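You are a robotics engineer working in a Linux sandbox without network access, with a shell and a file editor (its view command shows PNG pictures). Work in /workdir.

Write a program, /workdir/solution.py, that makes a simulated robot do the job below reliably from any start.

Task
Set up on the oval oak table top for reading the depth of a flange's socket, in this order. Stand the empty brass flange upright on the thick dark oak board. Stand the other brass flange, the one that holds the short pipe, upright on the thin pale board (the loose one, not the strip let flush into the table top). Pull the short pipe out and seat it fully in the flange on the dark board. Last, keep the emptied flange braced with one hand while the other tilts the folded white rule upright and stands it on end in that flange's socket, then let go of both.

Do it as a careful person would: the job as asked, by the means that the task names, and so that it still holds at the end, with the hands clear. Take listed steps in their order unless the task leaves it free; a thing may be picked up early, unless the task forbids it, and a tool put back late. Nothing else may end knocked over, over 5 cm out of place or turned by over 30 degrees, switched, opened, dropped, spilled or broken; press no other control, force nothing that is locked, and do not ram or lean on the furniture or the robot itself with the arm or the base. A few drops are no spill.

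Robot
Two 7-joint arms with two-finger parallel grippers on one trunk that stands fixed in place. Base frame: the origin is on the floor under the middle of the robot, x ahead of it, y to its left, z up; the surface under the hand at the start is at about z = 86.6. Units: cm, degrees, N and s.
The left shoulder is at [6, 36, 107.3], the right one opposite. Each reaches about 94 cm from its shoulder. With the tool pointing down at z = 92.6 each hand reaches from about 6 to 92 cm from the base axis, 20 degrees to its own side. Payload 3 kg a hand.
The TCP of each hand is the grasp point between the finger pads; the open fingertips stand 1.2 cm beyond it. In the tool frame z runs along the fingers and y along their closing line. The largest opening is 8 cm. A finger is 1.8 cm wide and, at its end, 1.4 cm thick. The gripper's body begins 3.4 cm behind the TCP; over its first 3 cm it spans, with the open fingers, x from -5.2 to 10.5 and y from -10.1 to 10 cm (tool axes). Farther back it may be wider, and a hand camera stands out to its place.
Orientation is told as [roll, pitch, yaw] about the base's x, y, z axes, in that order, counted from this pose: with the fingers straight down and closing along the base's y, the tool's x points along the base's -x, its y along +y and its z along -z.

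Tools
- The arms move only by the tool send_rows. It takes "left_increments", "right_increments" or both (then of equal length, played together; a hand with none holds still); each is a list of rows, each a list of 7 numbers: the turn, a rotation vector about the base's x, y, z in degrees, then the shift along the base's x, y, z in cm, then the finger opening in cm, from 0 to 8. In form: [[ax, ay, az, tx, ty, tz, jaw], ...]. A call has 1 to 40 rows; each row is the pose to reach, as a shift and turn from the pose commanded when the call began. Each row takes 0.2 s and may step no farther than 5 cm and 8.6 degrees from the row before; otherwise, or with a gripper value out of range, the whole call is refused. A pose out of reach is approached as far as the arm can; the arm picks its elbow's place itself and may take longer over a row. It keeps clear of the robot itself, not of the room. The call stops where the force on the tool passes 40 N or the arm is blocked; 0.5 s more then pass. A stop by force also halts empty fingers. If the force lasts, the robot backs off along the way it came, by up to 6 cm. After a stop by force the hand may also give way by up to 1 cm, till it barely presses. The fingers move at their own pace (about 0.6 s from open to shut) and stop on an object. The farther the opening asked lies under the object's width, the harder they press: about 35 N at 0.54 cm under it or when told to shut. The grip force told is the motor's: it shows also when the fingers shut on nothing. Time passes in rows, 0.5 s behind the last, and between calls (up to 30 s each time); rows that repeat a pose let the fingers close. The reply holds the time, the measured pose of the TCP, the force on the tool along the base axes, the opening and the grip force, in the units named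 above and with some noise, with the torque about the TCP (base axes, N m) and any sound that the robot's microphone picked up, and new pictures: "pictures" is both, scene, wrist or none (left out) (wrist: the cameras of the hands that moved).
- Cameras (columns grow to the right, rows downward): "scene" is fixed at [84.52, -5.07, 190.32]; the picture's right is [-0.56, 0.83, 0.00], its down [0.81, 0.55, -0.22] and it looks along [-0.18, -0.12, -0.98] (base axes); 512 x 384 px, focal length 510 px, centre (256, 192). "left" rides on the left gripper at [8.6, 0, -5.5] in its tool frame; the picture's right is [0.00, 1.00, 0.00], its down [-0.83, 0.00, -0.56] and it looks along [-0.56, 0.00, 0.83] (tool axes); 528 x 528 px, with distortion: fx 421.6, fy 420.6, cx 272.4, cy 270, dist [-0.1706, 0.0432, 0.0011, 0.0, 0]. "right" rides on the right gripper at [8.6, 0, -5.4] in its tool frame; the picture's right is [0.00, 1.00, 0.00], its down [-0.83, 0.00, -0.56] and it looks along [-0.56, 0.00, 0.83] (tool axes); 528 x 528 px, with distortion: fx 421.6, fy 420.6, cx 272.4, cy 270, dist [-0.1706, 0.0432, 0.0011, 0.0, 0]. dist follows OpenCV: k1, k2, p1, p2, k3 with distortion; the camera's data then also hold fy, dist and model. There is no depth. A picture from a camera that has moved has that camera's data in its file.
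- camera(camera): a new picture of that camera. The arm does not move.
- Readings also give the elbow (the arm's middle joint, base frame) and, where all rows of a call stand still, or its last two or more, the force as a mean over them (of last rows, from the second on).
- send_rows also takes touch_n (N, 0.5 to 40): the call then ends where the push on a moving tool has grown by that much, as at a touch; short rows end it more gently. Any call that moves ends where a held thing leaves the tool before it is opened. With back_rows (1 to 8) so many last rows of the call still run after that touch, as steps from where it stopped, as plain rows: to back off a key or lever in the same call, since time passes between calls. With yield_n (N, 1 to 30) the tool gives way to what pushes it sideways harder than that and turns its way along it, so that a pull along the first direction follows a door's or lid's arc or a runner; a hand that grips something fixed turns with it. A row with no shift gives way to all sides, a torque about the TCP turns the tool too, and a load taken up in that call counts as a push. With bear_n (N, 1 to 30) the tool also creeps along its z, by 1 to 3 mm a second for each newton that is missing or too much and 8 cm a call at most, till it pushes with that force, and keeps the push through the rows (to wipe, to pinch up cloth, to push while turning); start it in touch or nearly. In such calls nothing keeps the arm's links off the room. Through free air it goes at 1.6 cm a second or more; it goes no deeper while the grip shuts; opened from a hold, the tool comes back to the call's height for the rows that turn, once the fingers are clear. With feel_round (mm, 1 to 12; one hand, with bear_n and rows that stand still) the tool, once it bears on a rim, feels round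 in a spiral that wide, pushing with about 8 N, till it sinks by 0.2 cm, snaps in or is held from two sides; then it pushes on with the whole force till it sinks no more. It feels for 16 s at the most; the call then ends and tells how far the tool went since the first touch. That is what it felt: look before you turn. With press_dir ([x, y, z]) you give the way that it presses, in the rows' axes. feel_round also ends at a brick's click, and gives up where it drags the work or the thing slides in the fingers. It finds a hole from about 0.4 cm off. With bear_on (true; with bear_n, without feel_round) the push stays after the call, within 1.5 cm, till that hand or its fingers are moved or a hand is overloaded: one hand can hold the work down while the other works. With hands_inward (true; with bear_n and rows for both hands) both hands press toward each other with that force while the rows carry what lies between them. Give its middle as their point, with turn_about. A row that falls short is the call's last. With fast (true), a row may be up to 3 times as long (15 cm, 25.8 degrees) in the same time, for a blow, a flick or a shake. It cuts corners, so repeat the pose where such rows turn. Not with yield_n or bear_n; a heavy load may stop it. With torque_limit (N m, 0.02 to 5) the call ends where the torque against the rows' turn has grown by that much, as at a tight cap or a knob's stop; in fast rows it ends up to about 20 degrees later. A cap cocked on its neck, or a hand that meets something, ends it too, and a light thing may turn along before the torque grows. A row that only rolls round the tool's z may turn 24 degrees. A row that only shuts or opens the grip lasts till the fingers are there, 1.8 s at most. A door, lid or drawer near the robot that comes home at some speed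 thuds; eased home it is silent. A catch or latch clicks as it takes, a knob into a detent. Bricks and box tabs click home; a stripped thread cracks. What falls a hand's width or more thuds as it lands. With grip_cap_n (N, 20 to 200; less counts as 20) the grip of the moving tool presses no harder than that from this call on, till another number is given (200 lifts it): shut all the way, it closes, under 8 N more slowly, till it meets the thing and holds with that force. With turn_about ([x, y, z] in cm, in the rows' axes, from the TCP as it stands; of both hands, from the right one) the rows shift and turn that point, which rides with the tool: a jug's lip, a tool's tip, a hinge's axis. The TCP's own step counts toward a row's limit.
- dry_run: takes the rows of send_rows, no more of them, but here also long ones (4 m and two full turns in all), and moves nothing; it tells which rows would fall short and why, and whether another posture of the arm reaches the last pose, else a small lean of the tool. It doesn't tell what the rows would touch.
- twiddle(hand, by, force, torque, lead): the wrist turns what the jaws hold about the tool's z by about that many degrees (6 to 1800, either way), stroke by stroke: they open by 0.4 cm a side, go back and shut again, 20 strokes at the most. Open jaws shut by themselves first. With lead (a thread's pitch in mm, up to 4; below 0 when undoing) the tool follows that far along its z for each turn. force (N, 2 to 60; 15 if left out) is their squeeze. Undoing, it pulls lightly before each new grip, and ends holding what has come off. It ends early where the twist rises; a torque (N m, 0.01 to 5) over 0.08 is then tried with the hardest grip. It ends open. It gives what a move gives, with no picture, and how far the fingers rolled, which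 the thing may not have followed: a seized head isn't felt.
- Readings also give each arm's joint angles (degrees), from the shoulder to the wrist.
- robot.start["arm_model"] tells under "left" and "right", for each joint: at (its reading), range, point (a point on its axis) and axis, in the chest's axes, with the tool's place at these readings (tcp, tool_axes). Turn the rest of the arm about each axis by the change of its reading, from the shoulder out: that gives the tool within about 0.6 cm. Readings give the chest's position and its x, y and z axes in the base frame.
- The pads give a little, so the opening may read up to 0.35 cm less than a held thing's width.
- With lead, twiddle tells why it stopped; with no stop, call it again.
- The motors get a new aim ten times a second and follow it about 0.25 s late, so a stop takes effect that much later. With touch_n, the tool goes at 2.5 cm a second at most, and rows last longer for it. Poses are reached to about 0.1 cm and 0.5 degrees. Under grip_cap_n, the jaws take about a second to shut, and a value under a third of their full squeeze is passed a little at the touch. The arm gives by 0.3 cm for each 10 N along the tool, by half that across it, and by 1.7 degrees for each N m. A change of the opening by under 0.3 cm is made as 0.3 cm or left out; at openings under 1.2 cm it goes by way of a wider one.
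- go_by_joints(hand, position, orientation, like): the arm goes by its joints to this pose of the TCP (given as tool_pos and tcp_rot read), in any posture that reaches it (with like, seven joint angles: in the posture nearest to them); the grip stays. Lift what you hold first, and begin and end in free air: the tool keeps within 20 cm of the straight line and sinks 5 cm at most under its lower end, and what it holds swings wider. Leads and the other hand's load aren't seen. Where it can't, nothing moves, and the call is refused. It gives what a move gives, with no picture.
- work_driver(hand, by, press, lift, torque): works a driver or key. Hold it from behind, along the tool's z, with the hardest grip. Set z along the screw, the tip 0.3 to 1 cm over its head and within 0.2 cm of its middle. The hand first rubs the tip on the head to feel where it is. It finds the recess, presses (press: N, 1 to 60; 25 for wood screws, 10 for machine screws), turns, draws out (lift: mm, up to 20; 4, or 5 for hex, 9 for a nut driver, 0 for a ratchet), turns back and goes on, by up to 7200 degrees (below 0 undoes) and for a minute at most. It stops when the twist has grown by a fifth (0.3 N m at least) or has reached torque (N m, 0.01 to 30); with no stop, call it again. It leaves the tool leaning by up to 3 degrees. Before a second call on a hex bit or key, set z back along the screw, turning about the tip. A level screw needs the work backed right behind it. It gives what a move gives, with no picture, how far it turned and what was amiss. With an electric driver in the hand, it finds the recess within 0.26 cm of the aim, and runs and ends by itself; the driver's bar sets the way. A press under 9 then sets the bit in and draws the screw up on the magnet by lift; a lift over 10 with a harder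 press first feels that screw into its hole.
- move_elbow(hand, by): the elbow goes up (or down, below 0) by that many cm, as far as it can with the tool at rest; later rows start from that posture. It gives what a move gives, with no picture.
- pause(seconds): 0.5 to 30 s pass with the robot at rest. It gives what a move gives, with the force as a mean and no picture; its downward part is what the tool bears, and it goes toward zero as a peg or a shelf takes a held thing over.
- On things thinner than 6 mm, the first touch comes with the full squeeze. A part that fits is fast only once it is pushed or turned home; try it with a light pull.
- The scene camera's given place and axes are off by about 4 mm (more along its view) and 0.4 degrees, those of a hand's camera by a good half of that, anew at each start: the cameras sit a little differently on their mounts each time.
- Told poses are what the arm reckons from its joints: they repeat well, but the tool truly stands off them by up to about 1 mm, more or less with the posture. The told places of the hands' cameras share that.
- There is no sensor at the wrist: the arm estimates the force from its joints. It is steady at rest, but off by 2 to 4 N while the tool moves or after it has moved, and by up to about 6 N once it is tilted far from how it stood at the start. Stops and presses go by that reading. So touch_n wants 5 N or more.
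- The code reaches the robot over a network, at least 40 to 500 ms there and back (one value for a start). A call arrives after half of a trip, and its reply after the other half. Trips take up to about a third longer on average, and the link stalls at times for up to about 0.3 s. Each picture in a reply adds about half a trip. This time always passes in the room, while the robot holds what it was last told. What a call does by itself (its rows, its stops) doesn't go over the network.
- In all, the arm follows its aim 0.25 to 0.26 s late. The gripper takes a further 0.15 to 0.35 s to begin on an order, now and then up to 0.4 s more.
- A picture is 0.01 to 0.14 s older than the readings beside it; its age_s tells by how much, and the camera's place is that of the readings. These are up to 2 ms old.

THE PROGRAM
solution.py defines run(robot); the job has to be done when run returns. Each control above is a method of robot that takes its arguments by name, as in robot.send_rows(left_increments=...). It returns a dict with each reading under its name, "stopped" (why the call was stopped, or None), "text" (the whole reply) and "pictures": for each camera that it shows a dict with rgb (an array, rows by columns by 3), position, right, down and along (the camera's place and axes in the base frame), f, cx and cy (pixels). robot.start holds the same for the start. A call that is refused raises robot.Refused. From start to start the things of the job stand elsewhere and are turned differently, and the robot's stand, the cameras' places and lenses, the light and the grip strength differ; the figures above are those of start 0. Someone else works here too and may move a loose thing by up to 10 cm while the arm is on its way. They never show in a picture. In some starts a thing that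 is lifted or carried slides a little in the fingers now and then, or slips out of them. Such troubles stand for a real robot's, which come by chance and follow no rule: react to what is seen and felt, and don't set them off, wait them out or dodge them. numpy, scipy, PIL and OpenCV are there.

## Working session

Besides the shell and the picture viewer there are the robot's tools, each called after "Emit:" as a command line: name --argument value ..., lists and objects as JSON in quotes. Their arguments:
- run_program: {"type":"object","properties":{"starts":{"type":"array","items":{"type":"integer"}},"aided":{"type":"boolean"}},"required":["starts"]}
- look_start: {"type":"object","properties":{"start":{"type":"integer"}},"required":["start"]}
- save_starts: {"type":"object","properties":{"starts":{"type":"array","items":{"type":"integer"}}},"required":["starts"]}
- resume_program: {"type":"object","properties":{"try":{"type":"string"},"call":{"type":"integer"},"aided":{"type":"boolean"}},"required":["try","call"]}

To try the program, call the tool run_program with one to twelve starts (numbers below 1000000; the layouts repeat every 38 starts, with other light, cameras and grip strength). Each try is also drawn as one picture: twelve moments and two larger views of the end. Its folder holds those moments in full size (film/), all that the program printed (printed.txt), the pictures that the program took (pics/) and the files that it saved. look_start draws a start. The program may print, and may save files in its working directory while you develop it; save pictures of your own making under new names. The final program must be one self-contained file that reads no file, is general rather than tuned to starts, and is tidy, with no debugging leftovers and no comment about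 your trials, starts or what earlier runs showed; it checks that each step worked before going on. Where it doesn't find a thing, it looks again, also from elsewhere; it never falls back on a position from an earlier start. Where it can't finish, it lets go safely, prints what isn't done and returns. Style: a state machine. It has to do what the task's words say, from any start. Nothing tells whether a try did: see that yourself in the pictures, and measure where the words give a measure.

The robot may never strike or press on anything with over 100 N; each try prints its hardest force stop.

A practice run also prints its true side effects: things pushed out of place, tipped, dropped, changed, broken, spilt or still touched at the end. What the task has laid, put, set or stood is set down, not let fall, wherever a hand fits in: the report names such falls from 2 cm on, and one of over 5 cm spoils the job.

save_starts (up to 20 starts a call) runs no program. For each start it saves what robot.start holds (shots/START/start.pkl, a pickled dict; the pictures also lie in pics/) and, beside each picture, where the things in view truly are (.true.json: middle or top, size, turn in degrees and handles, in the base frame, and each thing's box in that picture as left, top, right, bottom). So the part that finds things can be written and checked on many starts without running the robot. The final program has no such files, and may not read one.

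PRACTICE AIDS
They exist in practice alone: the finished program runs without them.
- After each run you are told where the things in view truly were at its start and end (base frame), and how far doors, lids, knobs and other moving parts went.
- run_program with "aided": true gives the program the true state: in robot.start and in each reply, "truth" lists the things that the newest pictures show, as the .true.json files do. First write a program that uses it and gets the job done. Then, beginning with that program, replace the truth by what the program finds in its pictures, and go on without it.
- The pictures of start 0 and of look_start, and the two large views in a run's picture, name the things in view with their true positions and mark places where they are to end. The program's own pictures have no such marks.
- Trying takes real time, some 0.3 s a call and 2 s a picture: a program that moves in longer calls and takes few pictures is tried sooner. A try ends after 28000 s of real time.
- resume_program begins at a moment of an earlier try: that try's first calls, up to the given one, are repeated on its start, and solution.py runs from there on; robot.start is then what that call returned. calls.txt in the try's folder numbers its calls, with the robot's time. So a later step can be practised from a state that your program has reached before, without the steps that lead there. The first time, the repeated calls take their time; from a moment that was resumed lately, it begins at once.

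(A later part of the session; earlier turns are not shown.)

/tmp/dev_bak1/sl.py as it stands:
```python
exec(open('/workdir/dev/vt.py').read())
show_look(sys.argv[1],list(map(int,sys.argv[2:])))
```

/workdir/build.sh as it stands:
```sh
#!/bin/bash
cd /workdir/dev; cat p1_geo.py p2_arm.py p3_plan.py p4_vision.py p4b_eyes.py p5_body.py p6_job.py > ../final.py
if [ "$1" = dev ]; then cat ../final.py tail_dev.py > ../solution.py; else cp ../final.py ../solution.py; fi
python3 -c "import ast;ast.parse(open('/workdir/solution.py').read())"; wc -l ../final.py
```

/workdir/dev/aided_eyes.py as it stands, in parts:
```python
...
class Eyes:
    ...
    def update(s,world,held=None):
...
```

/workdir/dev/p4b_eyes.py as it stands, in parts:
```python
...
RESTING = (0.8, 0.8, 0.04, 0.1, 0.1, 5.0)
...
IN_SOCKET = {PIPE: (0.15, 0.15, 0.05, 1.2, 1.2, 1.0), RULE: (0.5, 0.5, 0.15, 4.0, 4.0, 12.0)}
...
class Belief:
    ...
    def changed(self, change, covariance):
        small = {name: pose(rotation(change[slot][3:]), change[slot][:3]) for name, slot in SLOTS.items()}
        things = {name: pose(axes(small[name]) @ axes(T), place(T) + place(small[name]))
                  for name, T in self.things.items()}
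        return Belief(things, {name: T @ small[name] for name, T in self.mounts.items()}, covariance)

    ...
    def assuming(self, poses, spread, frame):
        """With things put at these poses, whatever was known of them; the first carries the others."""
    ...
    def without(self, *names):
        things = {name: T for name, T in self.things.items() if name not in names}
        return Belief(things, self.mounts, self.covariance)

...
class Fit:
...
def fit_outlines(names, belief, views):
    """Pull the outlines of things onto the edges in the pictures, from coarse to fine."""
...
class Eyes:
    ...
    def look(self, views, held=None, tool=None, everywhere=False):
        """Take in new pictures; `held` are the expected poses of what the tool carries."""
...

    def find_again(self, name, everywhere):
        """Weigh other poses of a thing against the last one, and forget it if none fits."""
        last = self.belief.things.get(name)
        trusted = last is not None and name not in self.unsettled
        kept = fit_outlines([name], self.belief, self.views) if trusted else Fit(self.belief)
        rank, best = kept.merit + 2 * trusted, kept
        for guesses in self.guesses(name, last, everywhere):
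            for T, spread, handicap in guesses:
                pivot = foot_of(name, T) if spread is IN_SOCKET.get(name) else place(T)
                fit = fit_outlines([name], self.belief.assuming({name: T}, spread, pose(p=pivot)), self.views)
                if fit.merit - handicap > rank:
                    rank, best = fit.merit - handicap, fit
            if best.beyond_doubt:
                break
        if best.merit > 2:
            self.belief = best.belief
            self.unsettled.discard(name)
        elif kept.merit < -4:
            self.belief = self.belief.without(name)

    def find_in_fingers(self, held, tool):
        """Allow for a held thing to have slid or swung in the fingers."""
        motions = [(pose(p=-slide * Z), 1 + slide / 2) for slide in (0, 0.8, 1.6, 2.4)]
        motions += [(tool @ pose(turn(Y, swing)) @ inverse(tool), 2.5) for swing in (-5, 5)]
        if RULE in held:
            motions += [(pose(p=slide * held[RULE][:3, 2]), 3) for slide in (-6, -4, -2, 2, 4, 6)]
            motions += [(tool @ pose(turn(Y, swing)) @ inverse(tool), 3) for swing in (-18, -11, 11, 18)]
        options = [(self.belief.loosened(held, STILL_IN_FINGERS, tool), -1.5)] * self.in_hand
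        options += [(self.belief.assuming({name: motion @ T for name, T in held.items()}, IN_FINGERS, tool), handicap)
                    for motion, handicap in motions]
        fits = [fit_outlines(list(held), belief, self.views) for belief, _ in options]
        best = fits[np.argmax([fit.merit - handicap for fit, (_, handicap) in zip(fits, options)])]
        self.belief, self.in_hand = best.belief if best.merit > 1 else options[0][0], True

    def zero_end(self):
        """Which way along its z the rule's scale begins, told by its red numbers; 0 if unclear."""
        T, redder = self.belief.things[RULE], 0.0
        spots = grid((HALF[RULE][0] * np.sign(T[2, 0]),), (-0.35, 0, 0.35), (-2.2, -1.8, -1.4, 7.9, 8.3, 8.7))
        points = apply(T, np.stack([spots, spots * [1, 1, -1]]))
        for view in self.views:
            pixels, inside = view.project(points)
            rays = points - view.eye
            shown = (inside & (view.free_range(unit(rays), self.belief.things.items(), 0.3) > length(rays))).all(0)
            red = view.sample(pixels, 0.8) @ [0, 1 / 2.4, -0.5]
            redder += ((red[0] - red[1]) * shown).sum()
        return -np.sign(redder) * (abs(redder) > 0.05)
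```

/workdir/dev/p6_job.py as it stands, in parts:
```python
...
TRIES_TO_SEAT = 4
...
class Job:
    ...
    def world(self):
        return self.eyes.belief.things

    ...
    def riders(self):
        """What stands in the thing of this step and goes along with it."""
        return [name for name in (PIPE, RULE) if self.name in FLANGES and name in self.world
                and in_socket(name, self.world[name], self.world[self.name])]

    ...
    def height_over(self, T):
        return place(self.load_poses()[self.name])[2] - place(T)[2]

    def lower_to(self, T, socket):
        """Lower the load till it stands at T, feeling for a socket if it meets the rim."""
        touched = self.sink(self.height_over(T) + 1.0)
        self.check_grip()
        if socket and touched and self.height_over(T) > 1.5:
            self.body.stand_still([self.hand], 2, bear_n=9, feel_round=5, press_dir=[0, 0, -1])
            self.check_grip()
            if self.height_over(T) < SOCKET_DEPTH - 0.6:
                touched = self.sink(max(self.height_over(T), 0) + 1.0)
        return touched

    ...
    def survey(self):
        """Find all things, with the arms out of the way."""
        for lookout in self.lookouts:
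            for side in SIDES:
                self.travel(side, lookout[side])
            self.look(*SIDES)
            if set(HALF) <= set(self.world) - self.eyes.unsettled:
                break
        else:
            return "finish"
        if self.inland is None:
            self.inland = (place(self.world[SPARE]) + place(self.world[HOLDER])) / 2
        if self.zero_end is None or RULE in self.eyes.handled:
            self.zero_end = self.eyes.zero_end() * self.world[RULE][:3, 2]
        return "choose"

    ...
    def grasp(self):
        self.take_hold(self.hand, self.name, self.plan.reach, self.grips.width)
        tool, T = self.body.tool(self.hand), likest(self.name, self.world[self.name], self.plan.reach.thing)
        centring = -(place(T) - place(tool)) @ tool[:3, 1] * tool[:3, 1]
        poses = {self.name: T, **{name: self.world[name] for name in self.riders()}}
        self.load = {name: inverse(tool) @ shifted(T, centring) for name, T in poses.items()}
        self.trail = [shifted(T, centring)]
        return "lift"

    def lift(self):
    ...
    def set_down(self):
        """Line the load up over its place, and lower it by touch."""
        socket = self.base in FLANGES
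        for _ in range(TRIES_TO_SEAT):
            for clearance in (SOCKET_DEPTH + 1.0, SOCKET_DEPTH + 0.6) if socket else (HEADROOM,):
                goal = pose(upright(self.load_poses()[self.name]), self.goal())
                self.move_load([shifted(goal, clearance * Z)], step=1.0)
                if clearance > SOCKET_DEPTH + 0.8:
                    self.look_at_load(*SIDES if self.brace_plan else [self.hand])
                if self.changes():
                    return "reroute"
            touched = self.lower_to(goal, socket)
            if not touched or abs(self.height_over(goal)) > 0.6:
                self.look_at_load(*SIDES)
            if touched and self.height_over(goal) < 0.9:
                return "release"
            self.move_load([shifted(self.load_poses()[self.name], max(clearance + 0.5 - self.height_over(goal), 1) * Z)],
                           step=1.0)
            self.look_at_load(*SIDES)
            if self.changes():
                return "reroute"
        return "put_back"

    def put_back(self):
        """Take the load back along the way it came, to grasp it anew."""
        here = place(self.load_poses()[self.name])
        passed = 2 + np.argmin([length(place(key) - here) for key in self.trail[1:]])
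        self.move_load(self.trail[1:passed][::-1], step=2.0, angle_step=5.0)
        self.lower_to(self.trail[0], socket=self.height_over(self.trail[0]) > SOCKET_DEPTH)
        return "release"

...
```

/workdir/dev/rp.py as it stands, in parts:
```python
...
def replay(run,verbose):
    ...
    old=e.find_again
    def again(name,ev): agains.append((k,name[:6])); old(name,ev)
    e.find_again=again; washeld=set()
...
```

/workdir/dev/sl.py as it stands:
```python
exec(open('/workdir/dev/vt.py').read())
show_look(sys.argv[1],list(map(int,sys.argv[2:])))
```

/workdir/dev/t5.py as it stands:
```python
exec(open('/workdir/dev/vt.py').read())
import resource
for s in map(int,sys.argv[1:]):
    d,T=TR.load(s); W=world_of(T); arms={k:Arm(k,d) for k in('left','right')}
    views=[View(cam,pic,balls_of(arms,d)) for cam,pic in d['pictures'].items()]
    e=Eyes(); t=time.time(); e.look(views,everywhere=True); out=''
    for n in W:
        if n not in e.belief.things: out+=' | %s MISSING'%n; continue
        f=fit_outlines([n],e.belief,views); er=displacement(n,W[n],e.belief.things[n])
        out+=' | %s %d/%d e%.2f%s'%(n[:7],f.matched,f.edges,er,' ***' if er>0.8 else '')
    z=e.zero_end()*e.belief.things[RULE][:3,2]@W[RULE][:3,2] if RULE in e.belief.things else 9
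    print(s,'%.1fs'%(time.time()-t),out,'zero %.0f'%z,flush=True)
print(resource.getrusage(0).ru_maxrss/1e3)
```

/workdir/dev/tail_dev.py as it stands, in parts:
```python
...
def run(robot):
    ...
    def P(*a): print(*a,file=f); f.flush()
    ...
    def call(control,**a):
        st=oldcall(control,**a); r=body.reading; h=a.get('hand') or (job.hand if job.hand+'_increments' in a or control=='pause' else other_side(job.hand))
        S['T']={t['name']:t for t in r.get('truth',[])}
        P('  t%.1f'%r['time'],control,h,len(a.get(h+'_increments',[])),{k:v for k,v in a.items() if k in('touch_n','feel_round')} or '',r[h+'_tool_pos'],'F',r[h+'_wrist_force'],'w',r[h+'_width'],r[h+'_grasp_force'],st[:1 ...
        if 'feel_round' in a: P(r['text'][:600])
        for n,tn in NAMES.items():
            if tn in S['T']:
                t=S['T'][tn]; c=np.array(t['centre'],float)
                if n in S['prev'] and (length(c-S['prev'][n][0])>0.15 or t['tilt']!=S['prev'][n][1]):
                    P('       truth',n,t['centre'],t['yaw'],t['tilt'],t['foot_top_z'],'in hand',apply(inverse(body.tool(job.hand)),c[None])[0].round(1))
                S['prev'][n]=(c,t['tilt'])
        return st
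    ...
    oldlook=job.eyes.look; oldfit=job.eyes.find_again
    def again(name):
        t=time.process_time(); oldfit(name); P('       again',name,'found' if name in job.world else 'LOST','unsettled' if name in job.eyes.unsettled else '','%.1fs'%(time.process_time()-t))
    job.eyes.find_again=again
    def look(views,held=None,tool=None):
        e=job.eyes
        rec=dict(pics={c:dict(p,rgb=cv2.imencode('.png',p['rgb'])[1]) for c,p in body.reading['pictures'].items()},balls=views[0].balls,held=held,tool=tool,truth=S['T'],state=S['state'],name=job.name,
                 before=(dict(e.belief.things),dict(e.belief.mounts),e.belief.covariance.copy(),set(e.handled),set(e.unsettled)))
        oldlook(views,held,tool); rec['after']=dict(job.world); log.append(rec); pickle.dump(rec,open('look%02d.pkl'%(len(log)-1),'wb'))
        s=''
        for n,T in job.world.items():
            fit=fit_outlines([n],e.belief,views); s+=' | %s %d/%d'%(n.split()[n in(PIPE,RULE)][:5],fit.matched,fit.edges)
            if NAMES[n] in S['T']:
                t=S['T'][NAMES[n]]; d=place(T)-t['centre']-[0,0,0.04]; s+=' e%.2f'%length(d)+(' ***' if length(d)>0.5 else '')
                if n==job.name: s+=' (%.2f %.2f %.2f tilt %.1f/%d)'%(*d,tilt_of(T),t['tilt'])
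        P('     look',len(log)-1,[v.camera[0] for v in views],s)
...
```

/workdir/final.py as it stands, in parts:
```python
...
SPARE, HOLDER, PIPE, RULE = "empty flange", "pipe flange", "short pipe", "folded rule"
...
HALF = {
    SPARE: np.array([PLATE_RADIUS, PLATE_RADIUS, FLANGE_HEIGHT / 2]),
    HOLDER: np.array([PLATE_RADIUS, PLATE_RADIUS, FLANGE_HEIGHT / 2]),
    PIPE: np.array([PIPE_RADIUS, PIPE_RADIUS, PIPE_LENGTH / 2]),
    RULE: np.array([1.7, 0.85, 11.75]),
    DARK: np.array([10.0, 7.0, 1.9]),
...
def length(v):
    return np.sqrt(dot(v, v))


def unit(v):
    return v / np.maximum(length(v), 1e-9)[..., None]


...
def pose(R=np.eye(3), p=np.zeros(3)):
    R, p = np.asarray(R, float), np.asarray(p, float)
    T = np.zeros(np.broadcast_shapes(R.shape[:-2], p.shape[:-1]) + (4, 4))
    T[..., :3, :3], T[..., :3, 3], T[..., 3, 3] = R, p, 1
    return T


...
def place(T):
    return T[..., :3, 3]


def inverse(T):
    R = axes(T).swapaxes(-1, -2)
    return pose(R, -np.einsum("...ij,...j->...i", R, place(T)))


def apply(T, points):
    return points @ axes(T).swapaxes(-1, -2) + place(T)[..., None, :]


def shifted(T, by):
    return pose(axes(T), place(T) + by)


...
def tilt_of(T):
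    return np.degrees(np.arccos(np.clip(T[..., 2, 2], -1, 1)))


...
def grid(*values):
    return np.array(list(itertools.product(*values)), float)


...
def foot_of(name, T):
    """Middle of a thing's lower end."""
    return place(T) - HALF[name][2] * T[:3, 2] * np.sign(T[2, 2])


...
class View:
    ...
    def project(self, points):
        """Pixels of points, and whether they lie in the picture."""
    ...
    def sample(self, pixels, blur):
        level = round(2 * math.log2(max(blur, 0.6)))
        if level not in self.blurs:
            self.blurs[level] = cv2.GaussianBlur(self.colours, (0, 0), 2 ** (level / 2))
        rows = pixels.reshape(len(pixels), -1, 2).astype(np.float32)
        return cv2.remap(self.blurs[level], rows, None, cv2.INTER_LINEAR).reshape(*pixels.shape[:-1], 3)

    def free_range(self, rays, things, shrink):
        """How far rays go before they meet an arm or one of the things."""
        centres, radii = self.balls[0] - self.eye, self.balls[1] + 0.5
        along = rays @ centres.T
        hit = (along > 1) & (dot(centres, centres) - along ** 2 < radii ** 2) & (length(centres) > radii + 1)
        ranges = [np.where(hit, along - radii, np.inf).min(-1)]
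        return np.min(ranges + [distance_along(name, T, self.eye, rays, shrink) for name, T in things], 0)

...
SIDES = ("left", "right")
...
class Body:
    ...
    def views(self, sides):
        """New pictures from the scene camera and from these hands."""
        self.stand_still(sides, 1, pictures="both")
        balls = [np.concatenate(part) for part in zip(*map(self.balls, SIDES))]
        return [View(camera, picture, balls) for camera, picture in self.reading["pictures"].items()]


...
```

View /workdir/view/look.png

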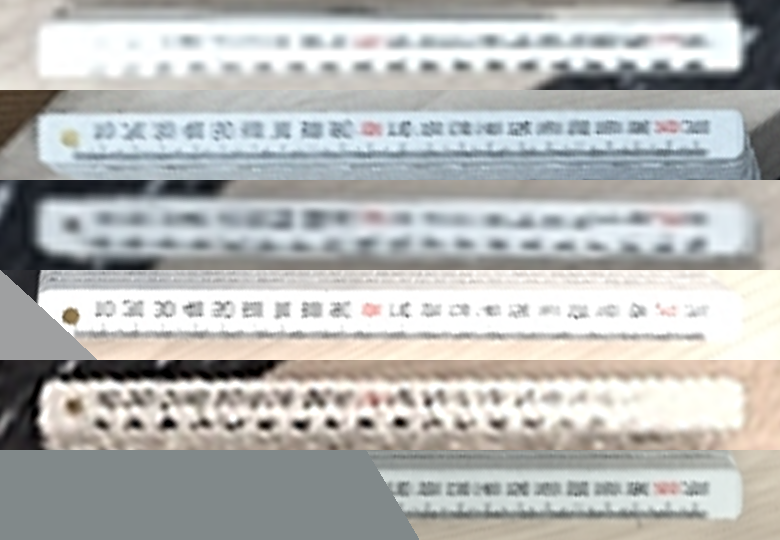

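```bash
cd /workdir && python3 - <<'EOF'
p='/workdir/dev/p4b_eyes.py'; s=open(p).read()
a=s.index('    def zero_end')
s=s[:a]+'''    def zero_end(self):
        """The direction of the end at which the lying rule's scale begins, told by its dark band of marks."""
        T, lighter = self.belief.things[RULE], 0.0
        up = np.sign(T[2, 0])
        spots = grid((HALF[RULE][0] * up,), (0.62 * up,), np.linspace(-9, 9, 12))
        points = apply(T, np.stack([spots, spots * [1, -1, 1]]))
        for view in self.views:
            pixels, inside = view.project(points)
            rays = points - view.eye
            shown = inside & (view.free_range(unit(rays), self.belief.things.items(), 0.3) > length(rays))
            one, other = view.sample(pixels, 0.7)[..., 0]
            lighter += (one - other)[shown.all(0)].sum()
        return -np.sign(lighter) * T[:3, 2]
'''
a=s.index('    def find_again'); b=s.index('    def find_in_fingers')
s=s[:a]+'''    def best_of(self, name, guesses, rank, best):
        """The best fit from guessed poses with its rank, unless the one given ranks higher."""
        for T, spread, handicap in guesses:
            pivot = foot_of(name, T) if spread is IN_SOCKET.get(name) else place(T)
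            fit = fit_outlines([name], self.belief.assuming({name: T}, spread, pose(p=pivot)), self.views)
            if fit.merit - handicap > rank:
                rank, best = fit.merit - handicap, fit
        return rank, best

    def find_again(self, name, everywhere):
        """Weigh other poses of a thing against the last one, and forget it if none fits."""
        last = self.belief.things.get(name)
        trusted = last is not None and name not in self.unsettled
        kept = fit_outlines([name], self.belief, self.views) if trusted else Fit(self.belief)
        rank, best = kept.merit + 2 * trusted, kept
        for guesses in self.guesses(name, last, everywhere):
            rank, best = self.best_of(name, guesses, rank, best)
            if best.beyond_doubt:
                break
        if name == RULE and best is not kept and tilt_of(best.belief.things[RULE]).round(-1) == 90:
            slid = [best.belief.things[RULE] @ pose(p=slide * Z) for slide in np.arange(-9, 10, 1.5)]
            rank, best = self.best_of(name, [(T, RESTING, 2.5) for T in slid], rank, best)
        if best.merit > 2:
            self.belief = best.belief
            self.unsettled.discard(name)
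        elif kept.merit < -4:
            self.belief = self.belief.without(name)

'''+s[b:]
open(p,'w').write(s)
p='/workdir/dev/t5.py'; s=open(p).read(); open(p,'w').write(s.replace('e.zero_end()*e.belief.things[RULE][:3,2]@','e.zero_end()@'))
p='/workdir/dev/p6_job.py'; s=open(p).read()
s=s.replace('self.zero_end = self.eyes.zero_end() * self.world[RULE][:3, 2]','self.zero_end = self.eyes.zero_end()')
s=s.replace('''            self.look(*SIDES)
            if set(HALF)''','''            self.eyes.look(self.body.views(SIDES), everywhere=True)
            if set(HALF)''')
s=s.replace('''        poses = {self.name: T, **{name: self.world[name] for name in self.riders()}}
        self.load = {name: inverse(tool) @ shifted(T, centring) for name, T in poses.items()}
        self.trail = [shifted(T, centring)]
''','''        poses = {self.name: T, **{name: self.world[name] for name in self.riders()}}
        self.world.update({name: shifted(T, centring) for name, T in poses.items()})
        self.load = {name: inverse(tool) @ self.world[name] for name in poses}
        self.trail = [self.world[self.name]]
''')
open(p,'w').write(s)
p='/workdir/dev/tail_dev.py'; s=open(p).read()
s=s.replace('def again(name):','def again(name,ev):').replace('oldfit(name);','oldfit(name,ev);').replace('def look(views,held=None,tool=None):','def look(views,held=None,tool=None,everywhere=False):').replace('oldlook(views,held,tool);','oldlook(views,held,tool,everywhere);').replace('set(e.handled),set(e.unsettled)))','set(e.handled),set(e.unsettled),e.in_hand))')
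s=s.replace("if 'feel_round' in a: P(r['text'][:600])","if 'feel_round' in a: P('       ',r['text'][-400:].replace('\\n',' '))")
open(p,'w').write(s)
EOF
export OMP_NUM_THREADS=1 OPENBLAS_NUM_THREADS=1; (python3 dev/t5.py 24 8 29 9 > /tmp/a.txt 2>&1 &  python3 dev/t5.py 18 20 23 25  > /tmp/b.txt 2>&1; wait); cat /tmp/a.txt /tmp/b.txt | sed 's/.*| folded /R/'; grep -n "" runs/009_start2/trace.txt | sed -n '200,330p' | grep -v go_by_joints | grep -v "send_rows [a-z]* 1  " | cut -c1-200 | tail -62
```

```text
R 48/56 e1.63 *** zero -1
R 45/58 e0.16 zero -1
R 33/39 e0.42 zero -1
R 37/42 e0.18 zero -1
177.416
R 47/56 e0.37 zero -1
R 42/58 e0.43 zero -1
R 49/54 e0.11 zero -1
R 48/56 e0.40 zero -1
176.616
203:       again pale board found  1.8s
204:     look 21 ['s', 'l']  | empty 17/20 e0.16 | pipe 22/30 e0.14 | dark 16/17 e0.16 | pipe 14/14 e0.41 | pale 6/10 e0.12 | rule 23/38 e44.23 *** (-14.10 -41.92 -0.05 tilt 90.0/0)
205:  t216.8 send_rows left 2  [61.04, -8.08, 96.75] F [-1.2, -0.9, 1.6] w 6.58 38.6  
206:== approach folded rule right cpu 39
209:  t221.9 send_rows right 6  [47.1, -59.01, 102.5] F [1.0, 0.5, 1.6] w 4.09 0.1  
211:       again folded rule found  1.8s
212:     look 22 ['s', 'r']  | empty 17/20 e0.16 | pipe 10/15 e0.14 | dark 16/17 e0.15 | pipe 14/14 e0.40 | pale 9/9 e0.12 | rule 21/27 e0.10 (-0.06 0.07 -0.04 tilt 90.0/0)
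213:!! TROUBLE the folded rule is not where it was
214:== recover folded rule right cpu 42
215:  t227.5 pause right 0  [47.08, -59.03, 102.5] F [0.7, 0.2, 1.1] w 4.09 0.1  
216:  t231.6 send_rows right 17  [50.4, -55.93, 113.99] F [0.6, -0.2, -1.7] w 4.09 0.0  
218:  t234.1 send_rows right 2  [50.35, -55.86, 116.01] F [0.8, -0.2, -0.7] w 8.01 0.1  
219:  t235.8 send_rows left 2  [61.04, -8.08, 96.75] F [-1.3, -0.8, 1.4] w 7.98 0.1  
220:  t240.0 send_rows left 17  [66.32, 1.14, 100.86] F [-0.3, -2.1, 2.7] w 7.98 0.0  
221:  t242.1 send_rows left 7  [66.33, 1.21, 116.0] F [-1.1, -1.0, 1.2] w 7.98 0.0  
222:  t243.2 send_rows left 2  [66.33, 1.21, 115.98] F [-1.0, -1.0, 1.1] w 7.98 0.1  
223:== survey folded rule right cpu 42
230:     look 23 ['s', 'r', 'l']  | empty 37/56 e0.16 | pipe 59/70 e0.14 | dark 71/72 e0.17 | pipe 45/46 e0.27 | pale 45/56 e0.12 | rule 61/85 e0.13 (-0.09 0.07 -0.05 tilt 90.0/0)
231:== choose folded rule right cpu 42
232:== brace folded rule right cpu 46
238:  t269.2 send_rows left 8  [66.35, 1.28, 99.39] F [-1.8, -0.4, 2.1] w 7.98 0.1  
240:     look 24 ['s', 'l']  | empty 17/20 e0.16 | pipe 45/53 e0.13 | dark 16/17 e0.16 | pipe 14/14 e0.27 | pale 27/34 e0.12 | rule 43/57 e0.11 (-0.08 0.06 -0.05 tilt 90.0/0)
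241:  t276.8 send_rows left 25 {'touch_n': 12} [61.05, -7.99, 96.67] F [-2.1, 0.7, 1.9] w 7.98 0.0  
243:       again pale board found  1.9s
244:     look 25 ['s', 'l']  | empty 18/20 e0.16 | pipe 21/30 e0.12 | dark 16/17 e0.16 | pipe 14/14 e0.27 | pale 6/10 e0.12 | rule 41/56 e0.11 (-0.09 0.05 -0.05 tilt 90.0/0)
245:  t282.4 send_rows left 2  [61.04, -7.96, 96.69] F [-1.2, 0.6, 1.7] w 6.58 39.1  
246:== approach folded rule right cpu 49
249:  t288.7 send_rows right 6  [56.17, -19.75, 103.8] F [-0.9, -0.4, 0.9] w 4.09 0.1  
251:       again pale board found  1.2s
252:     look 26 ['s', 'r']  | empty 17/20 e0.14 | pipe 25/29 e0.07 | dark 16/17 e0.15 | pipe 14/14 e0.25 | pale 10/16 e0.19 | rule 20/30 e0.10 (-0.06 0.06 -0.05 tilt 90.0/0)
253:== grasp folded rule right cpu 51
254:  t297.4 send_rows right 25 {'touch_n': 12} [56.49, -20.1, 92.78] F [0.0, 0.1, 0.0] w 4.09 0.1  
256:     look 27 ['s', 'r']  | empty 17/20 e0.15 | pipe 11/13 e0.07 | dark 16/17 e0.14 | pipe 14/14 e0.26 | pale 10/11 e0.18 | rule 17/20 e0.10 (-0.07 0.06 -0.05 tilt 90.0/0)
257:  t300.6 send_rows right 2  [56.49, -20.11, 92.79] F [0.1, 0.0, 0.1] w 1.68 39.0  
258:== lift folded rule right cpu 51
259:  t302.2 send_rows right 4  [56.49, -20.18, 95.43] F [-0.5, -0.2, -2.0] w 1.68 38.9  
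260:       truth folded rule [57.2, -20.9, 94.7] 131.0 0 [93.0, 96.4] in hand [ 1.  -0.1  0.8]
262:     look 28 ['s', 'r']  | empty 17/20 e0.14 | pipe 11/15 e0.07 | dark 16/17 e0.14 | pipe 14/14 e0.26 | pale 13/15 e0.17 | rule 15/18 e0.12 (-0.10 0.02 -0.06 tilt 89.1/0)
263:== carry folded rule right cpu 52
264:  t312.9 send_rows right 39  [60.52, -9.21, 113.29] F [-1.1, 0.0, 0.0] w 1.68 38.9  
265:       truth folded rule [60.7, -8.5, 112.2] 90.0 89 [100.4, 124.0] in hand [1.1 0.1 0.8]
267:     look 29 ['s', 'r', 'l']  | empty 17/20 e0.15 | pipe 13/21 e0.06 | dark 16/17 e0.14 | pipe 14/14 e0.26 | pale 4/7 e0.17 | rule 20/20 e0.32 (0.06 0.01 0.31 tilt 0.7/89)
268:== set_down folded rule right cpu 54
269:  t316.8 send_rows right 3  [60.42, -9.22, 111.56] F [-1.4, 0.8, 0.9] w 1.68 39.2  
270:       truth folded rule [60.7, -8.5, 110.5] 97.0 90 [98.7, 122.3] in hand [ 1.  -0.   0.8]
272:     look 30 ['s', 'r', 'l']  | empty 17/20 e0.15 | pipe 16/21 e0.05 | dark 16/17 e0.14 | pipe 14/14 e0.26 | pale 3/7 e0.17 | rule 18/20 e0.32 (-0.02 0.02 0.32 tilt 0.3/90)
274:       truth folded rule [60.8, -8.6, 110.1] -138.0 90 [98.3, 121.8] in hand [ 1.  -0.   0.8]
275:  t325.4 send_rows right 24 {'touch_n': 7} [60.54, -9.26, 105.31] F [-2.4, 1.3, 3.0] w 1.68 38.8 stopped in row 20 (right hand): the force on the tool changed by as much as was asked; the commande
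276:       truth folded rule [60.8, -8.5, 104.2] -125.0 90 [92.5, 116.0] in hand [1.1 0.  0.8]
277:== release folded rule right cpu 55
278:  t326.9 send_rows right 2  [60.54, -9.26, 105.3] F [-2.1, 1.1, 2.4] w 4.06 0.1  
279:  t329.7 send_rows right 10  [56.76, -19.63, 105.7] F [-1.3, 2.2, 1.2] w 4.06 0.1  
281:       again folded rule found  0.0s
282:     look 31 ['s', 'r']  | empty 17/20 e0.14 | pipe 12/16 e0.04 | dark 16/17 e0.13 | pipe 14/14 e0.25 | pale 7/7 e0.16 | rule 20/20 e0.24 (0.02 0.10 0.22 tilt 0.4/90)
283:  t332.9 send_rows right 5  [56.79, -19.67, 116.0] F [-1.8, 2.1, -0.3] w 4.06 0.1  
284:  t334.3 send_rows left 2  [61.04, -7.95, 96.69] F [-1.4, 0.8, 1.4] w 7.98 0.1  
285:  t337.0 send_rows left 10  [66.41, 1.31, 99.42] F [-1.6, -1.5, 0.8] w 7.98 0.0  
286:  t339.3 send_rows left 8  [66.46, 1.21, 116.01] F [-2.0, -2.2, 1.1] w 7.98 0.0  
287:== survey folded rule right cpu 55
294:     look 32 ['s', 'r', 'l']  | empty 33/48 e0.13 | pipe 51/63 e0.05 | dark 68/70 e0.14 | pipe 30/30 e0.19 | pale 43/54 e0.11 | rule 31/41 e0.17 (-0.02 0.02 0.16 tilt 0.1/90)
295:== choose folded rule right cpu 56
296:== finish folded rule right cpu 56
```

```bash
cd /workdir && python3 - <<'EOF'
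p='/workdir/dev/p6_job.py'; s=open(p).read()
s=s.replace('''    def lower_to(self, T, socket):
        """Lower the load till it stands at T, feeling for a socket if it meets the rim."""''','''    def lower_to(self, T, feel):
        """Lower the load till it stands at T; with `feel`, search for the socket if it meets the rim."""''')
s=s.replace('if socket and touched and self.height_over(T) > 1.5:','if feel and touched and self.height_over(T) > 1.5:').replace('feel_round=5','feel_round=3')
s=s.replace('for _ in range(TRIES_TO_SEAT):','for attempt in range(TRIES_TO_SEAT):').replace('touched = self.lower_to(goal, socket)','touched = self.lower_to(goal, feel=socket and attempt > 0)')
s=s.replace('self.lower_to(self.trail[0], socket=self.height_over','self.lower_to(self.trail[0], feel=self.height_over')
open(p,'w').write(s)
EOF
cat > dev/sum.py <<'EOF'
import sys,re,glob
for pat in sys.argv[1:]:
  for d in sorted(glob.glob(f'/workdir/runs/{pat}*')):
    try: L=open(d+'/trace.txt').read().split('\n')
    except OSError: print(d,'no trace'); continue
    st=' '.join(l.split()[1][:4]+('' if l.split()[1]!='approach' else ':'+l.split()[2][:5]) for l in L if l.startswith('=='))
    st=re.sub(r'choo appr:(\w+) gras lift carr set_ rele',r'<\1>',st).replace('choo brac appr:folde gras lift carr set_ rele','<rule>')
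    print('#####',d.split('/')[-1],st)
    for l in L:
        if 'TROUBLE' in l or 'LOST' in l or ('feel_round' in l and l.startswith('  t')): print('  ',l.strip()[:170])
        elif '***' in l: print('  ',' '.join(l.split()[:2]),[p.strip() for p in l.split('|') if '***' in p])
    sets=[i for i,l in enumerate(L) if l.startswith('== set_down short')]
    for i in sets:
        j=next((k for k in range(i+1,len(L)) if L[k].startswith('==')),len(L)); n=sum("'touch_n': 7" in l for l in L[i:j])
        if n>1: print('   pipe sinks',n)
EOF
./build.sh dev
```

```text
1700 ../final.py
```

Emit:
run_program --starts '[0,1,4,7,10,33]' --aided true

```text
start 0: the program ran to its end; ended at 258 s after 95 calls; force stops 1, the hardest at 40 N; side effects: none; picture: runs/010_start0/film.png
truly, at the start (base frame, cm): spare flange middle [72.8, -19.1, 93.6], turned -135.0 degrees; dark oak sample middle [80.7, -34.6, 92.3], turned 142.0 degrees; pipe flange middle [84.0, -3.5, 93.6], turned -105.0 degrees; thin test board middle [60.8, -8.5, 91.0], turned -45.0 degrees; short pipe middle [84.0, -3.5, 97.1], turned -125.0 degrees; spare flange socket top [72.8, -19.1, 91.2], turned -147.0 degrees; folding rule middle [58.7, -28.2, 92.1], turned -32.0 degrees; flange socket top [84.0, -3.5, 91.3], turned -135.0 degrees; wireless charger middle [71.7, 8.4, 88.5], turned -143.0 degrees; foam mounting pad middle [71.6, 8.5, 87.2], turned -143.0 degrees; plywood cover plate middle [86.3, 6.4, 90.1], turned -143.0 degrees
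truly, at the end (base frame, cm): spare flange middle [80.7, -34.6, 97.4], turned -135.0 degrees; dark oak sample middle [80.7, -34.6, 92.3], turned 142.0 degrees; pipe flange middle [60.9, -8.5, 94.8], turned -106.0 degrees; thin test board middle [60.8, -8.5, 91.0], turned -45.0 degrees; short pipe middle [59.8, -9.9, 102.8], turned -120.0 degrees; spare flange socket top [80.7, -34.6, 95.0], turned -147.0 degrees; folding rule middle [58.7, -28.2, 92.1], turned -32.0 degrees; flange socket top [60.9, -8.5, 92.5], turned -136.0 degrees; paint brush middle [55.5, 43.5, 86.8], turned 45.0 degrees; wireless charger middle [71.7, 8.4, 88.5], turned -143.0 degrees; foam mounting pad middle [71.6, 8.5, 87.2], turned -143.0 degrees
approach: the right hand stopped in row 7 (right hand): the force on the tool passed its limit at 40 N (the readings are from after the stop); the commanded pose is now the measured one
Not done: the short pipe is not seen standing in the empty flange.
Not done: the folded rule is not seen standing in the pipe flange.
cpu 59 s, 229 MB, 21 looks

start 1: the program ran to its end; ended at 329 s after 121 calls; force stops 0; side effects: none; picture: runs/010_start1/film.png
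truly, at the start (base frame, cm): spare flange middle [72.8, -19.1, 93.6], turned -135.0 degrees; dark oak sample middle [80.2, -39.2, 92.3], turned -12.0 degrees; pipe flange middle [84.0, -3.5, 93.6], turned -105.0 degrees; thin test board middle [60.8, -8.5, 91.0], turned -45.0 degrees; short pipe middle [84.0, -3.5, 97.1], turned -125.0 degrees; spare flange socket top [72.8, -19.1, 91.2], turned -147.0 degrees; folding rule middle [62.1, -22.8, 92.1], turned -43.0 degrees; flange socket top [84.0, -3.5, 91.3], turned -135.0 degrees; wireless charger middle [71.7, 8.4, 88.5], turned -143.0 degrees; foam mounting pad middle [71.6, 8.5, 87.2], turned -143.0 degrees
truly, at the end (base frame, cm): spare flange middle [80.9, -39.3, 97.4], turned -136.0 degrees; dark oak sample middle [80.8, -39.4, 92.3], turned -14.0 degrees; pipe flange middle [60.8, -8.4, 94.8], turned -105.0 degrees; thin test board middle [60.8, -8.5, 91.0], turned -45.0 degrees; short pipe middle [80.9, -39.3, 100.9], turned -126.0 degrees; spare flange socket top [80.9, -39.3, 95.0], turned -148.0 degrees; folding rule middle [60.8, -8.4, 104.2], turned -150.0 degrees; flange socket top [60.8, -8.4, 92.5], turned -134.0 degrees; paint brush middle [55.5, 43.5, 86.8], turned 45.0 degrees; wireless charger middle [71.7, 8.4, 88.5], turned -143.0 degrees; foam mounting pad middle [71.6, 8.5, 87.2], turned -143.0 degrees; felt waxing block middle [50.2, 50.2, 87.8], turned -141.0 degrees
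grasp: the empty flange is not where it was
All four steps are done.
cpu 53 s, 274 MB, 32 looks

start 4: the program ran to its end; ended at 94 s after 44 calls; force stops 0; side effects: none; picture: runs/010_start4/film.png
truly, at the start (base frame, cm): spare flange middle [94.2, -24.2, 93.6], turned -164.0 degrees; dark oak sample middle [74.5, -38.7, 92.3], turned -46.0 degrees; pipe flange middle [87.5, 0.0, 93.6], turned -105.0 degrees; thin test board middle [64.4, -4.9, 91.0], turned -45.0 degrees; short pipe middle [87.5, 0.0, 97.1], turned -125.0 degrees; spare flange socket top [94.2, -24.2, 91.2], turned -176.0 degrees; folding rule middle [60.7, -18.2, 92.1], turned -77.0 degrees; flange socket top [87.5, 0.0, 91.3], turned -135.0 degrees; wireless charger middle [75.3, 12.0, 88.5], turned -143.0 degrees; foam mounting pad middle [75.2, 12.0, 87.2], turned -143.0 degrees
truly, at the end (base frame, cm): spare flange middle [100.2, -30.1, 93.6], turned -164.0 degrees; dark oak sample middle [74.5, -38.7, 92.3], turned -46.0 degrees; pipe flange middle [87.5, 0.0, 93.6], turned -105.0 degrees; thin test board middle [64.4, -4.9, 91.0], turned -45.0 degrees; short pipe middle [87.5, 0.0, 97.1], turned -125.0 degrees; spare flange socket top [100.2, -30.1, 91.2], turned -176.0 degrees; folding rule middle [60.7, -18.2, 92.1], turned -77.0 degrees; flange socket top [87.5, 0.0, 91.3], turned -135.0 degrees; wireless charger middle [75.3, 12.0, 88.5], turned -143.0 degrees; foam mounting pad middle [75.2, 12.0, 87.2], turned -143.0 degrees; paint brush middle [59.0, 47.0, 86.8], turned 45.0 degrees
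grasp: the empty flange is not where it was
choose: no way found to move the empty flange
choose: no way found to move the empty flange
choose: no way found to move the empty flange
choose: no way found to move the empty flange
choose: no way found to move the empty flange
choose: no way found to move the empty flange
Not done: the empty flange is not seen standing on the dark board.
Not done: the pipe flange is not seen standing on the pale board.
Not done: the short pipe is not seen standing in the empty flange.
Not done: the folded rule is not seen standing in the pipe flange.
cpu 26 s, 174 MB, 10 looks

start 7: the program ran to its end; ended at 281 s after 111 calls; force stops 0; side effects: none; picture: runs/010_start7/film.png
truly, at the start (base frame, cm): spare flange middle [76.4, -15.6, 93.6], turned -135.0 degrees; dark oak sample middle [76.4, -41.2, 92.3], turned 133.0 degrees; pipe flange middle [87.5, 0.0, 93.6], turned -105.0 degrees; thin test board middle [64.3, -4.9, 91.0], turned -45.0 degrees; short pipe middle [87.5, 0.0, 97.1], turned -125.0 degrees; spare flange socket top [76.4, -15.6, 91.2], turned -147.0 degrees; folding rule middle [69.2, -32.8, 92.1], turned 55.0 degrees; flange socket top [87.5, 0.0, 91.3], turned -135.0 degrees; wireless charger middle [75.3, 12.0, 88.5], turned -143.0 degrees; foam mounting pad middle [75.2, 12.0, 87.2], turned -143.0 degrees; plywood cover plate middle [89.9, 9.9, 90.1], turned -143.0 degrees
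truly, at the end (base frame, cm): spare flange middle [76.7, -41.4, 97.4], turned -136.0 degrees; dark oak sample middle [76.4, -41.2, 92.3], turned 133.0 degrees; pipe flange middle [64.4, -5.1, 94.8], turned -105.0 degrees; thin test board middle [64.3, -4.9, 91.0], turned -45.0 degrees; short pipe middle [76.7, -41.4, 100.9], turned -125.0 degrees; spare flange socket top [76.7, -41.4, 95.0], turned -148.0 degrees; folding rule middle [64.5, -5.2, 104.2], turned -149.0 degrees; flange socket top [64.4, -5.1, 92.5], turned -135.0 degrees; wireless charger middle [75.3, 12.0, 88.5], turned -143.0 degrees; foam mounting pad middle [75.2, 12.0, 87.2], turned -143.0 degrees; paint brush middle [59.0, 47.0, 86.8], turned 45.0 degrees
grasp: the empty flange is not where it was
All four steps are done.
cpu 44 s, 238 MB, 29 looks

start 10: the program ran to its end; ended at 286 s after 125 calls; force stops 0; side effects: none; picture: runs/010_start10/film.png
truly, at the start (base frame, cm): spare flange middle [76.4, -22.6, 93.6], turned -135.0 degrees; dark oak sample middle [94.8, -33.0, 92.3], turned -144.0 degrees; pipe flange middle [87.5, -7.0, 93.6], turned -105.0 degrees; thin test board middle [64.3, -12.0, 91.0], turned -45.0 degrees; short pipe middle [87.5, -7.0, 97.1], turned -125.0 degrees; spare flange socket top [76.4, -22.6, 91.2], turned -147.0 degrees; folding rule middle [66.9, -37.6, 92.1], turned 176.0 degrees; flange socket top [87.5, -7.0, 91.3], turned -135.0 degrees; wireless charger middle [75.3, 4.9, 88.5], turned -143.0 degrees; foam mounting pad middle [75.2, 4.9, 87.2], turned -143.0 degrees; plywood cover plate middle [89.9, 2.8, 90.1], turned -143.0 degrees; paint brush middle [59.0, 40.0, 86.8], turned 45.0 degrees
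truly, at the end (base frame, cm): spare flange middle [94.7, -32.9, 97.4], turned -139.0 degrees; dark oak sample middle [94.8, -33.0, 92.3], turned -144.0 degrees; pipe flange middle [64.4, -12.0, 94.8], turned -106.0 degrees; thin test board middle [64.3, -12.0, 91.0], turned -45.0 degrees; short pipe middle [94.6, -32.9, 100.9], turned -124.0 degrees; spare flange socket top [94.7, -32.9, 95.0], turned -151.0 degrees; folding rule middle [64.5, -11.9, 104.2], turned -150.0 degrees; flange socket top [64.4, -12.0, 92.5], turned -135.0 degrees; paint brush middle [59.0, 40.0, 86.8], turned 45.0 degrees
grasp: the right hand stopped in row 17 (right hand): the force on the tool changed by as much as was asked; the commanded pose now lies on the row's line, as far along as the tool got
All four steps are done.
cpu 51 s, 262 MB, 31 looks

start 33: the program ran to its end; ended at 416 s after 154 calls; force stops 0; side effects: none; picture: runs/010_start33/film.png
truly, at the start (base frame, cm): spare flange middle [72.8, -19.1, 93.6], turned -135.0 degrees; dark oak sample middle [75.1, -41.9, 92.3], turned -58.0 degrees; pipe flange middle [84.0, -3.5, 93.6], turned -105.0 degrees; thin test board middle [60.8, -8.5, 91.0], turned -45.0 degrees; short pipe middle [84.0, -3.5, 97.1], turned -125.0 degrees; spare flange socket top [72.8, -19.1, 91.2], turned -147.0 degrees; folding rule middle [74.0, -8.6, 92.1], turned -46.0 degrees; flange socket top [84.0, -3.5, 91.3], turned -135.0 degrees; wireless charger middle [71.7, 8.4, 88.5], turned -143.0 degrees; foam mounting pad middle [71.6, 8.5, 87.2], turned -143.0 degrees
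truly, at the end (base frame, cm): spare flange middle [75.1, -41.9, 97.4], turned -135.0 degrees; dark oak sample middle [75.1, -41.9, 92.3], turned -58.0 degrees; pipe flange middle [60.8, -8.6, 94.8], turned -106.0 degrees; thin test board middle [60.8, -8.5, 91.0], turned -45.0 degrees; short pipe middle [75.2, -41.9, 100.9], turned -126.0 degrees; spare flange socket top [75.1, -41.9, 95.0], turned -147.0 degrees; folding rule middle [60.6, -8.6, 104.2], turned 25.0 degrees; flange socket top [60.8, -8.6, 92.5], turned -136.0 degrees; paint brush middle [55.5, 43.5, 86.8], turned 45.0 degrees; wireless charger middle [71.7, 8.4, 88.5], turned -143.0 degrees; foam mounting pad middle [71.6, 8.5, 87.2], turned -143.0 degrees; felt waxing block middle [50.2, 50.2, 87.8], turned -141.0 degrees
choose: no way found to move the folded rule
choose: no way found to move the folded rule
approach: the pale board is not where it was
All four steps are done.
cpu 113 s, 266 MB, 38 looks
```

```bash
cd /workdir && python3 dev/sum.py 010
```

```text
##### 010_start0 surv <empty> <pipe> choo appr:short gras lift put_ rele surv choo appr:short reco surv fini
   t150.7 send_rows right 2 {'feel_round': 3} [61.05, -8.31, 109.9] F [-1.3, -4.4, 3.7] w 4.7 34.5
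   look 14 ['pipe 10/43 e2.16 *** (1.17 1.46 1.06 tilt 0.8/21)']
   look 15 ['pipe 15/50 e2.16 *** (1.16 1.45 1.09 tilt 0.8/21)']
   look 16 ['pipe 12/44 e2.15 *** (1.16 1.45 1.09 tilt 0.8/21)']
   look 17 ['pipe 21/39 e31.20 *** (21.59 -21.63 -6.28 tilt 90.0/21)']
   !! TROUBLE the right hand stopped in row 7 (right hand): the force on the tool passed its limit at 40 N (the readings are from after the stop); the commanded pose is now 
   again short pipe LOST  5.4s
   again short pipe LOST  3.6s
   again short pipe LOST  3.0s
##### 010_start1 surv choo appr:empty gras reco surv <empty> <pipe> <short> <rule> surv choo fini
   !! TROUBLE the empty flange is not where it was
   look 27 ['rule 7/8 e3.99 *** (-3.00 2.64 -0.05 tilt 90.5/0)']
   look 28 ['empty 21/33 e0.56 ***']
   look 29 ['empty 19/30 e0.54 ***']
   look 30 ['empty 21/30 e0.53 ***']
   pipe sinks 2
##### 010_start10 surv choo appr:empty gras reco surv <empty> <pipe> <short> <rule> surv choo fini
   !! TROUBLE the right hand stopped in row 17 (right hand): the force on the tool changed by as much as was asked; the commanded pose now lies on the row's line, as far alo
   look 10 ['pipe 11/13 e0.92 *** (0.11 -0.12 -0.90 tilt 0.4/0)', 'pipe 15/18 e0.92 ***']
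   look 15 ['pipe 26/26 e0.88 *** (-0.28 -0.22 -0.81 tilt 0.5/0)']
   t179.4 send_rows right 2 {'feel_round': 3} [94.23, -33.31, 104.81] F [1.2, 0.6, -2.4] w 4.7 28.8 stopped in row 2 (right hand): it sank and bears again, or is held from t
   pipe sinks 3
##### 010_start33 surv <empty> <pipe> <short> choo reco surv choo reco surv choo brac appr:folde reco surv choo appr:pipe gras lift carr rero carr set_ rele <rule> surv choo fini
   !! TROUBLE no way found to move the folded rule
   !! TROUBLE no way found to move the folded rule
   look 20 ['pale 14/18 e12.83 ***']
   look 21 ['pale 11/13 e12.86 ***']
   !! TROUBLE the pale board is not where it was
   look 22 ['pale 20/49 e12.86 ***']
   look 23 ['pale 19/28 e12.65 ***']
   look 24 ['pale 13/18 e12.65 ***']
   look 25 ['pale 14/20 e12.67 ***']
##### 010_start4 surv choo appr:empty gras reco surv choo reco surv choo reco surv choo reco surv choo reco surv choo reco surv choo reco surv choo fini
   !! TROUBLE the empty flange is not where it was
   look 3 ['empty 64/68 e0.51 *** (0.42 -0.28 0.01 tilt 0.0/0)']
   !! TROUBLE no way found to move the empty flange
   look 4 ['empty 64/68 e0.52 *** (0.43 -0.28 0.01 tilt 0.0/0)']
   !! TROUBLE no way found to move the empty flange
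   look 5 ['empty 63/68 e0.53 *** (0.44 -0.29 0.01 tilt 0.1/0)']
   !! TROUBLE no way found to move the empty flange
   look 6 ['empty 63/68 e0.54 *** (0.45 -0.30 0.01 tilt 0.1/0)']
   !! TROUBLE no way found to move the empty flange
   look 7 ['empty 62/68 e0.55 *** (0.46 -0.30 0.01 tilt 0.1/0)']
   !! TROUBLE no way found to move the empty flange
   look 8 ['empty 63/68 e0.56 *** (0.47 -0.31 0.01 tilt 0.1/0)']
   !! TROUBLE no way found to move the empty flange
   look 9 ['empty 63/68 e0.56 *** (0.47 -0.31 0.01 tilt 0.1/0)', 'dark 72/74 e0.50 ***', 'rule 76/85 e0.51 ***']
##### 010_start7 surv choo appr:empty gras reco surv <empty> <pipe> <short> <rule> surv choo fini
   look 0 ['pipe 45/47 e0.61 ***', 'dark 72/77 e0.55 ***', 'pipe 31/33 e0.55 ***', 'pale 61/70 e0.55 ***', 'rule 68/82 e0.51 ***']
   look 1 ['pipe 23/28 e0.58 ***', 'dark 27/28 e0.58 ***', 'pipe 13/14 e0.52 ***', 'pale 5/7 e0.54 ***', 'rule 32/35 e0.51 ***']
   look 2 ['empty 21/25 e0.60 *** (0.57 -0.19 0.01 tilt 0.0/0)', 'pipe 20/20 e0.55 ***', 'dark 27/27 e0.57 ***', 'pale 5/5 e0.51 ***']
   !! TROUBLE the empty flange is not where it was
   look 3 ['empty 63/71 e0.54 *** (0.49 -0.23 0.03 tilt 0.0/0)', 'pipe 43/48 e0.57 ***', 'dark 73/77 e0.59 ***', 'pale 59/70 e0.53 ***']
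   look 4 ['pipe 21/24 e0.51 ***', 'dark 27/31 e0.55 ***']
   look 5 ['pipe 17/17 e0.52 ***', 'dark 27/27 e0.57 ***']
   look 6 ['pipe 16/17 e0.51 ***', 'dark 27/27 e0.56 ***']
   look 7 ['pipe 38/41 e0.53 ***', 'dark 30/35 e0.56 ***']
   look 8 ['pipe 19/20 e0.55 ***', 'dark 30/32 e0.51 ***']
```

```bash
cd /workdir && cat > dev/tr.sh <<'EOF'
#!/bin/bash
# tr.sh run from-pattern count
f=$(ls -d /workdir/runs/$1*/ | head -1)trace.txt
grep -v "go_by_joints\|send_rows [a-z]* 1  .*[0-9]  $" $f | grep -A$3 -m1 -- "$2" | sed 's/stopped in row \([0-9]*\) ([a-z]* hand): the force on the tool changed.*/TOUCH \1/; s/send_rows //' | cut -c1-${4:-210}
EOF
chmod +x dev/tr.sh; dev/tr.sh 010_start0 "== grasp short" 34; python3 dev/sl.py 010_start0 12 13
```

```text
== grasp short pipe right cpu 24
  t120.4 right 25 {'touch_n': 12} [60.8, -8.46, 101.71] F [0.1, -1.1, 0.7] w 7.49 0.2  
     look 12 ['s', 'r']  | empty 18/23 e0.20 | pipe 24/32 e0.09 | dark 27/27 e0.22 | pipe 4/6 e0.05 (-0.05 0.01 0.02 tilt 0.7/0) | pale 18/26 e0.08 | rule 18/24 e0.19
  t124.3 right 2  [60.81, -8.49, 101.7] F [-1.3, -0.7, -0.3] w 4.73 34.5  
== lift short pipe right cpu 25
  t127.3 right 11  [60.87, -8.51, 109.91] F [-1.1, -1.1, -6.6] w 4.7 34.5  
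       truth short pipe [60.8, -8.4, 104.0] -124.0 1 [98.1, 109.8] in hand [1.5 0.  5.7]
     look 13 ['s', 'r']  | empty 18/23 e0.21 | pipe 25/30 e0.08 | dark 27/27 e0.22 | pipe 18/18 e0.22 (-0.12 -0.17 -0.05 tilt 1.2/1) | pale 21/24 e0.08 | rule 14/18 e0.19
== put_back short pipe right cpu 25
  t130.2 right 2  [60.98, -8.45, 112.61] F [0.3, 0.9, -5.7] w 4.7 35.0  
       truth short pipe [61.0, -8.4, 106.6] -124.0 0 [100.8, 112.5] in hand [ 1.5 -0.   5.8]
  t133.4 right 31 {'touch_n': 7} [61.03, -8.49, 109.92] F [-0.1, -0.8, -1.6] w 4.7 34.8 TOUCH 12
       truth short pipe [61.0, -8.4, 103.9] -124.0 0 [98.1, 109.8] in hand [1.5 0.  5.8]
  t150.7 right 2 {'feel_round': 3} [61.05, -8.31, 109.9] F [-1.3, -4.4, 3.7] w 4.7 34.5  
        [-0.01, 0.07, -0.07] right_width: 4.7 right_grasp_force: 34.5 right_joint angles: [23.5, 3.5, 3.1, 114.2, 0.9, 48.0, -3.0] right_elbow: [15.1, -31.5, 138.31] right joints allow a turn about the tool's z
       truth short pipe [61.1, -8.2, 103.9] -125.0 1 [98.0, 109.8] in hand [1.4 0.  5.8]
== release short pipe right cpu 25
  t152.9 right 2  [61.06, -8.3, 109.91] F [-0.6, -1.9, -1.8] w 7.51 0.0  
       truth short pipe [59.7, -9.9, 102.8] -119.0 21 [96.3, 109.3] in hand [ 3.7 -0.8  6.4]
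  t155.6 right 10  [58.69, -9.55, 120.25] F [-0.3, -0.8, -2.2] w 7.51 0.0  
       again short pipe found unsettled 1.1s
     look 14 ['s', 'r']  | empty 17/23 e0.21 | pipe 21/32 e0.12 | dark 30/30 e0.23 | pipe 10/43 e2.16 *** (1.17 1.46 1.06 tilt 0.8/21) | pale 23/26 e0.07 | rule 13/17 e0.20
== survey short pipe right cpu 27
       again short pipe found unsettled 5.3s
     look 15 ['s', 'r', 'l']  | empty 55/66 e0.22 | pipe 51/56 e0.13 | dark 76/77 e0.21 | pipe 15/50 e2.16 *** (1.16 1.45 1.09 tilt 0.8/21) | pale 51/58 e0.07 | rule 57/73 e0.16
       again short pipe found unsettled 5.7s
     look 16 ['s', 'r', 'l']  | empty 59/70 e0.21 | pipe 40/43 e0.13 | dark 74/77 e0.19 | pipe 12/44 e2.15 *** (1.16 1.45 1.09 tilt 0.8/21) | pale 40/50 e0.07 | rule 48/65 e0.17
       again short pipe found  4.6s
     look 17 ['s', 'r', 'l']  | empty 35/41 e0.21 | pipe 50/70 e0.13 | dark 53/54 e0.20 | pipe 21/39 e31.20 *** (21.59 -21.63 -6.28 tilt 90.0/21) | pale 38/43 e0.08 | rule 36/50 e0.16
== choose short pipe right cpu 45
== approach short pipe right cpu 45
  t206.9 right 7  [71.79, -22.23, 103.56] F [0.7, -1.0, 0.8] w 7.51 0.1 stopped in row 7 (right hand): the force on the tool passed its limit at 40 N (the readings are from after the stop); the commanded pose i
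!! TROUBLE the right hand stopped in row 7 (right hand): the force on the tool passed its limit at 40 N (the readings are from after the stop); the commanded pose is now the measured one
== recover short pipe right cpu 45
  t209.2 pause right 0  [71.85, -22.34, 103.65] F [0.8, 1.2, 1.7] w 7.51 0.1  
```

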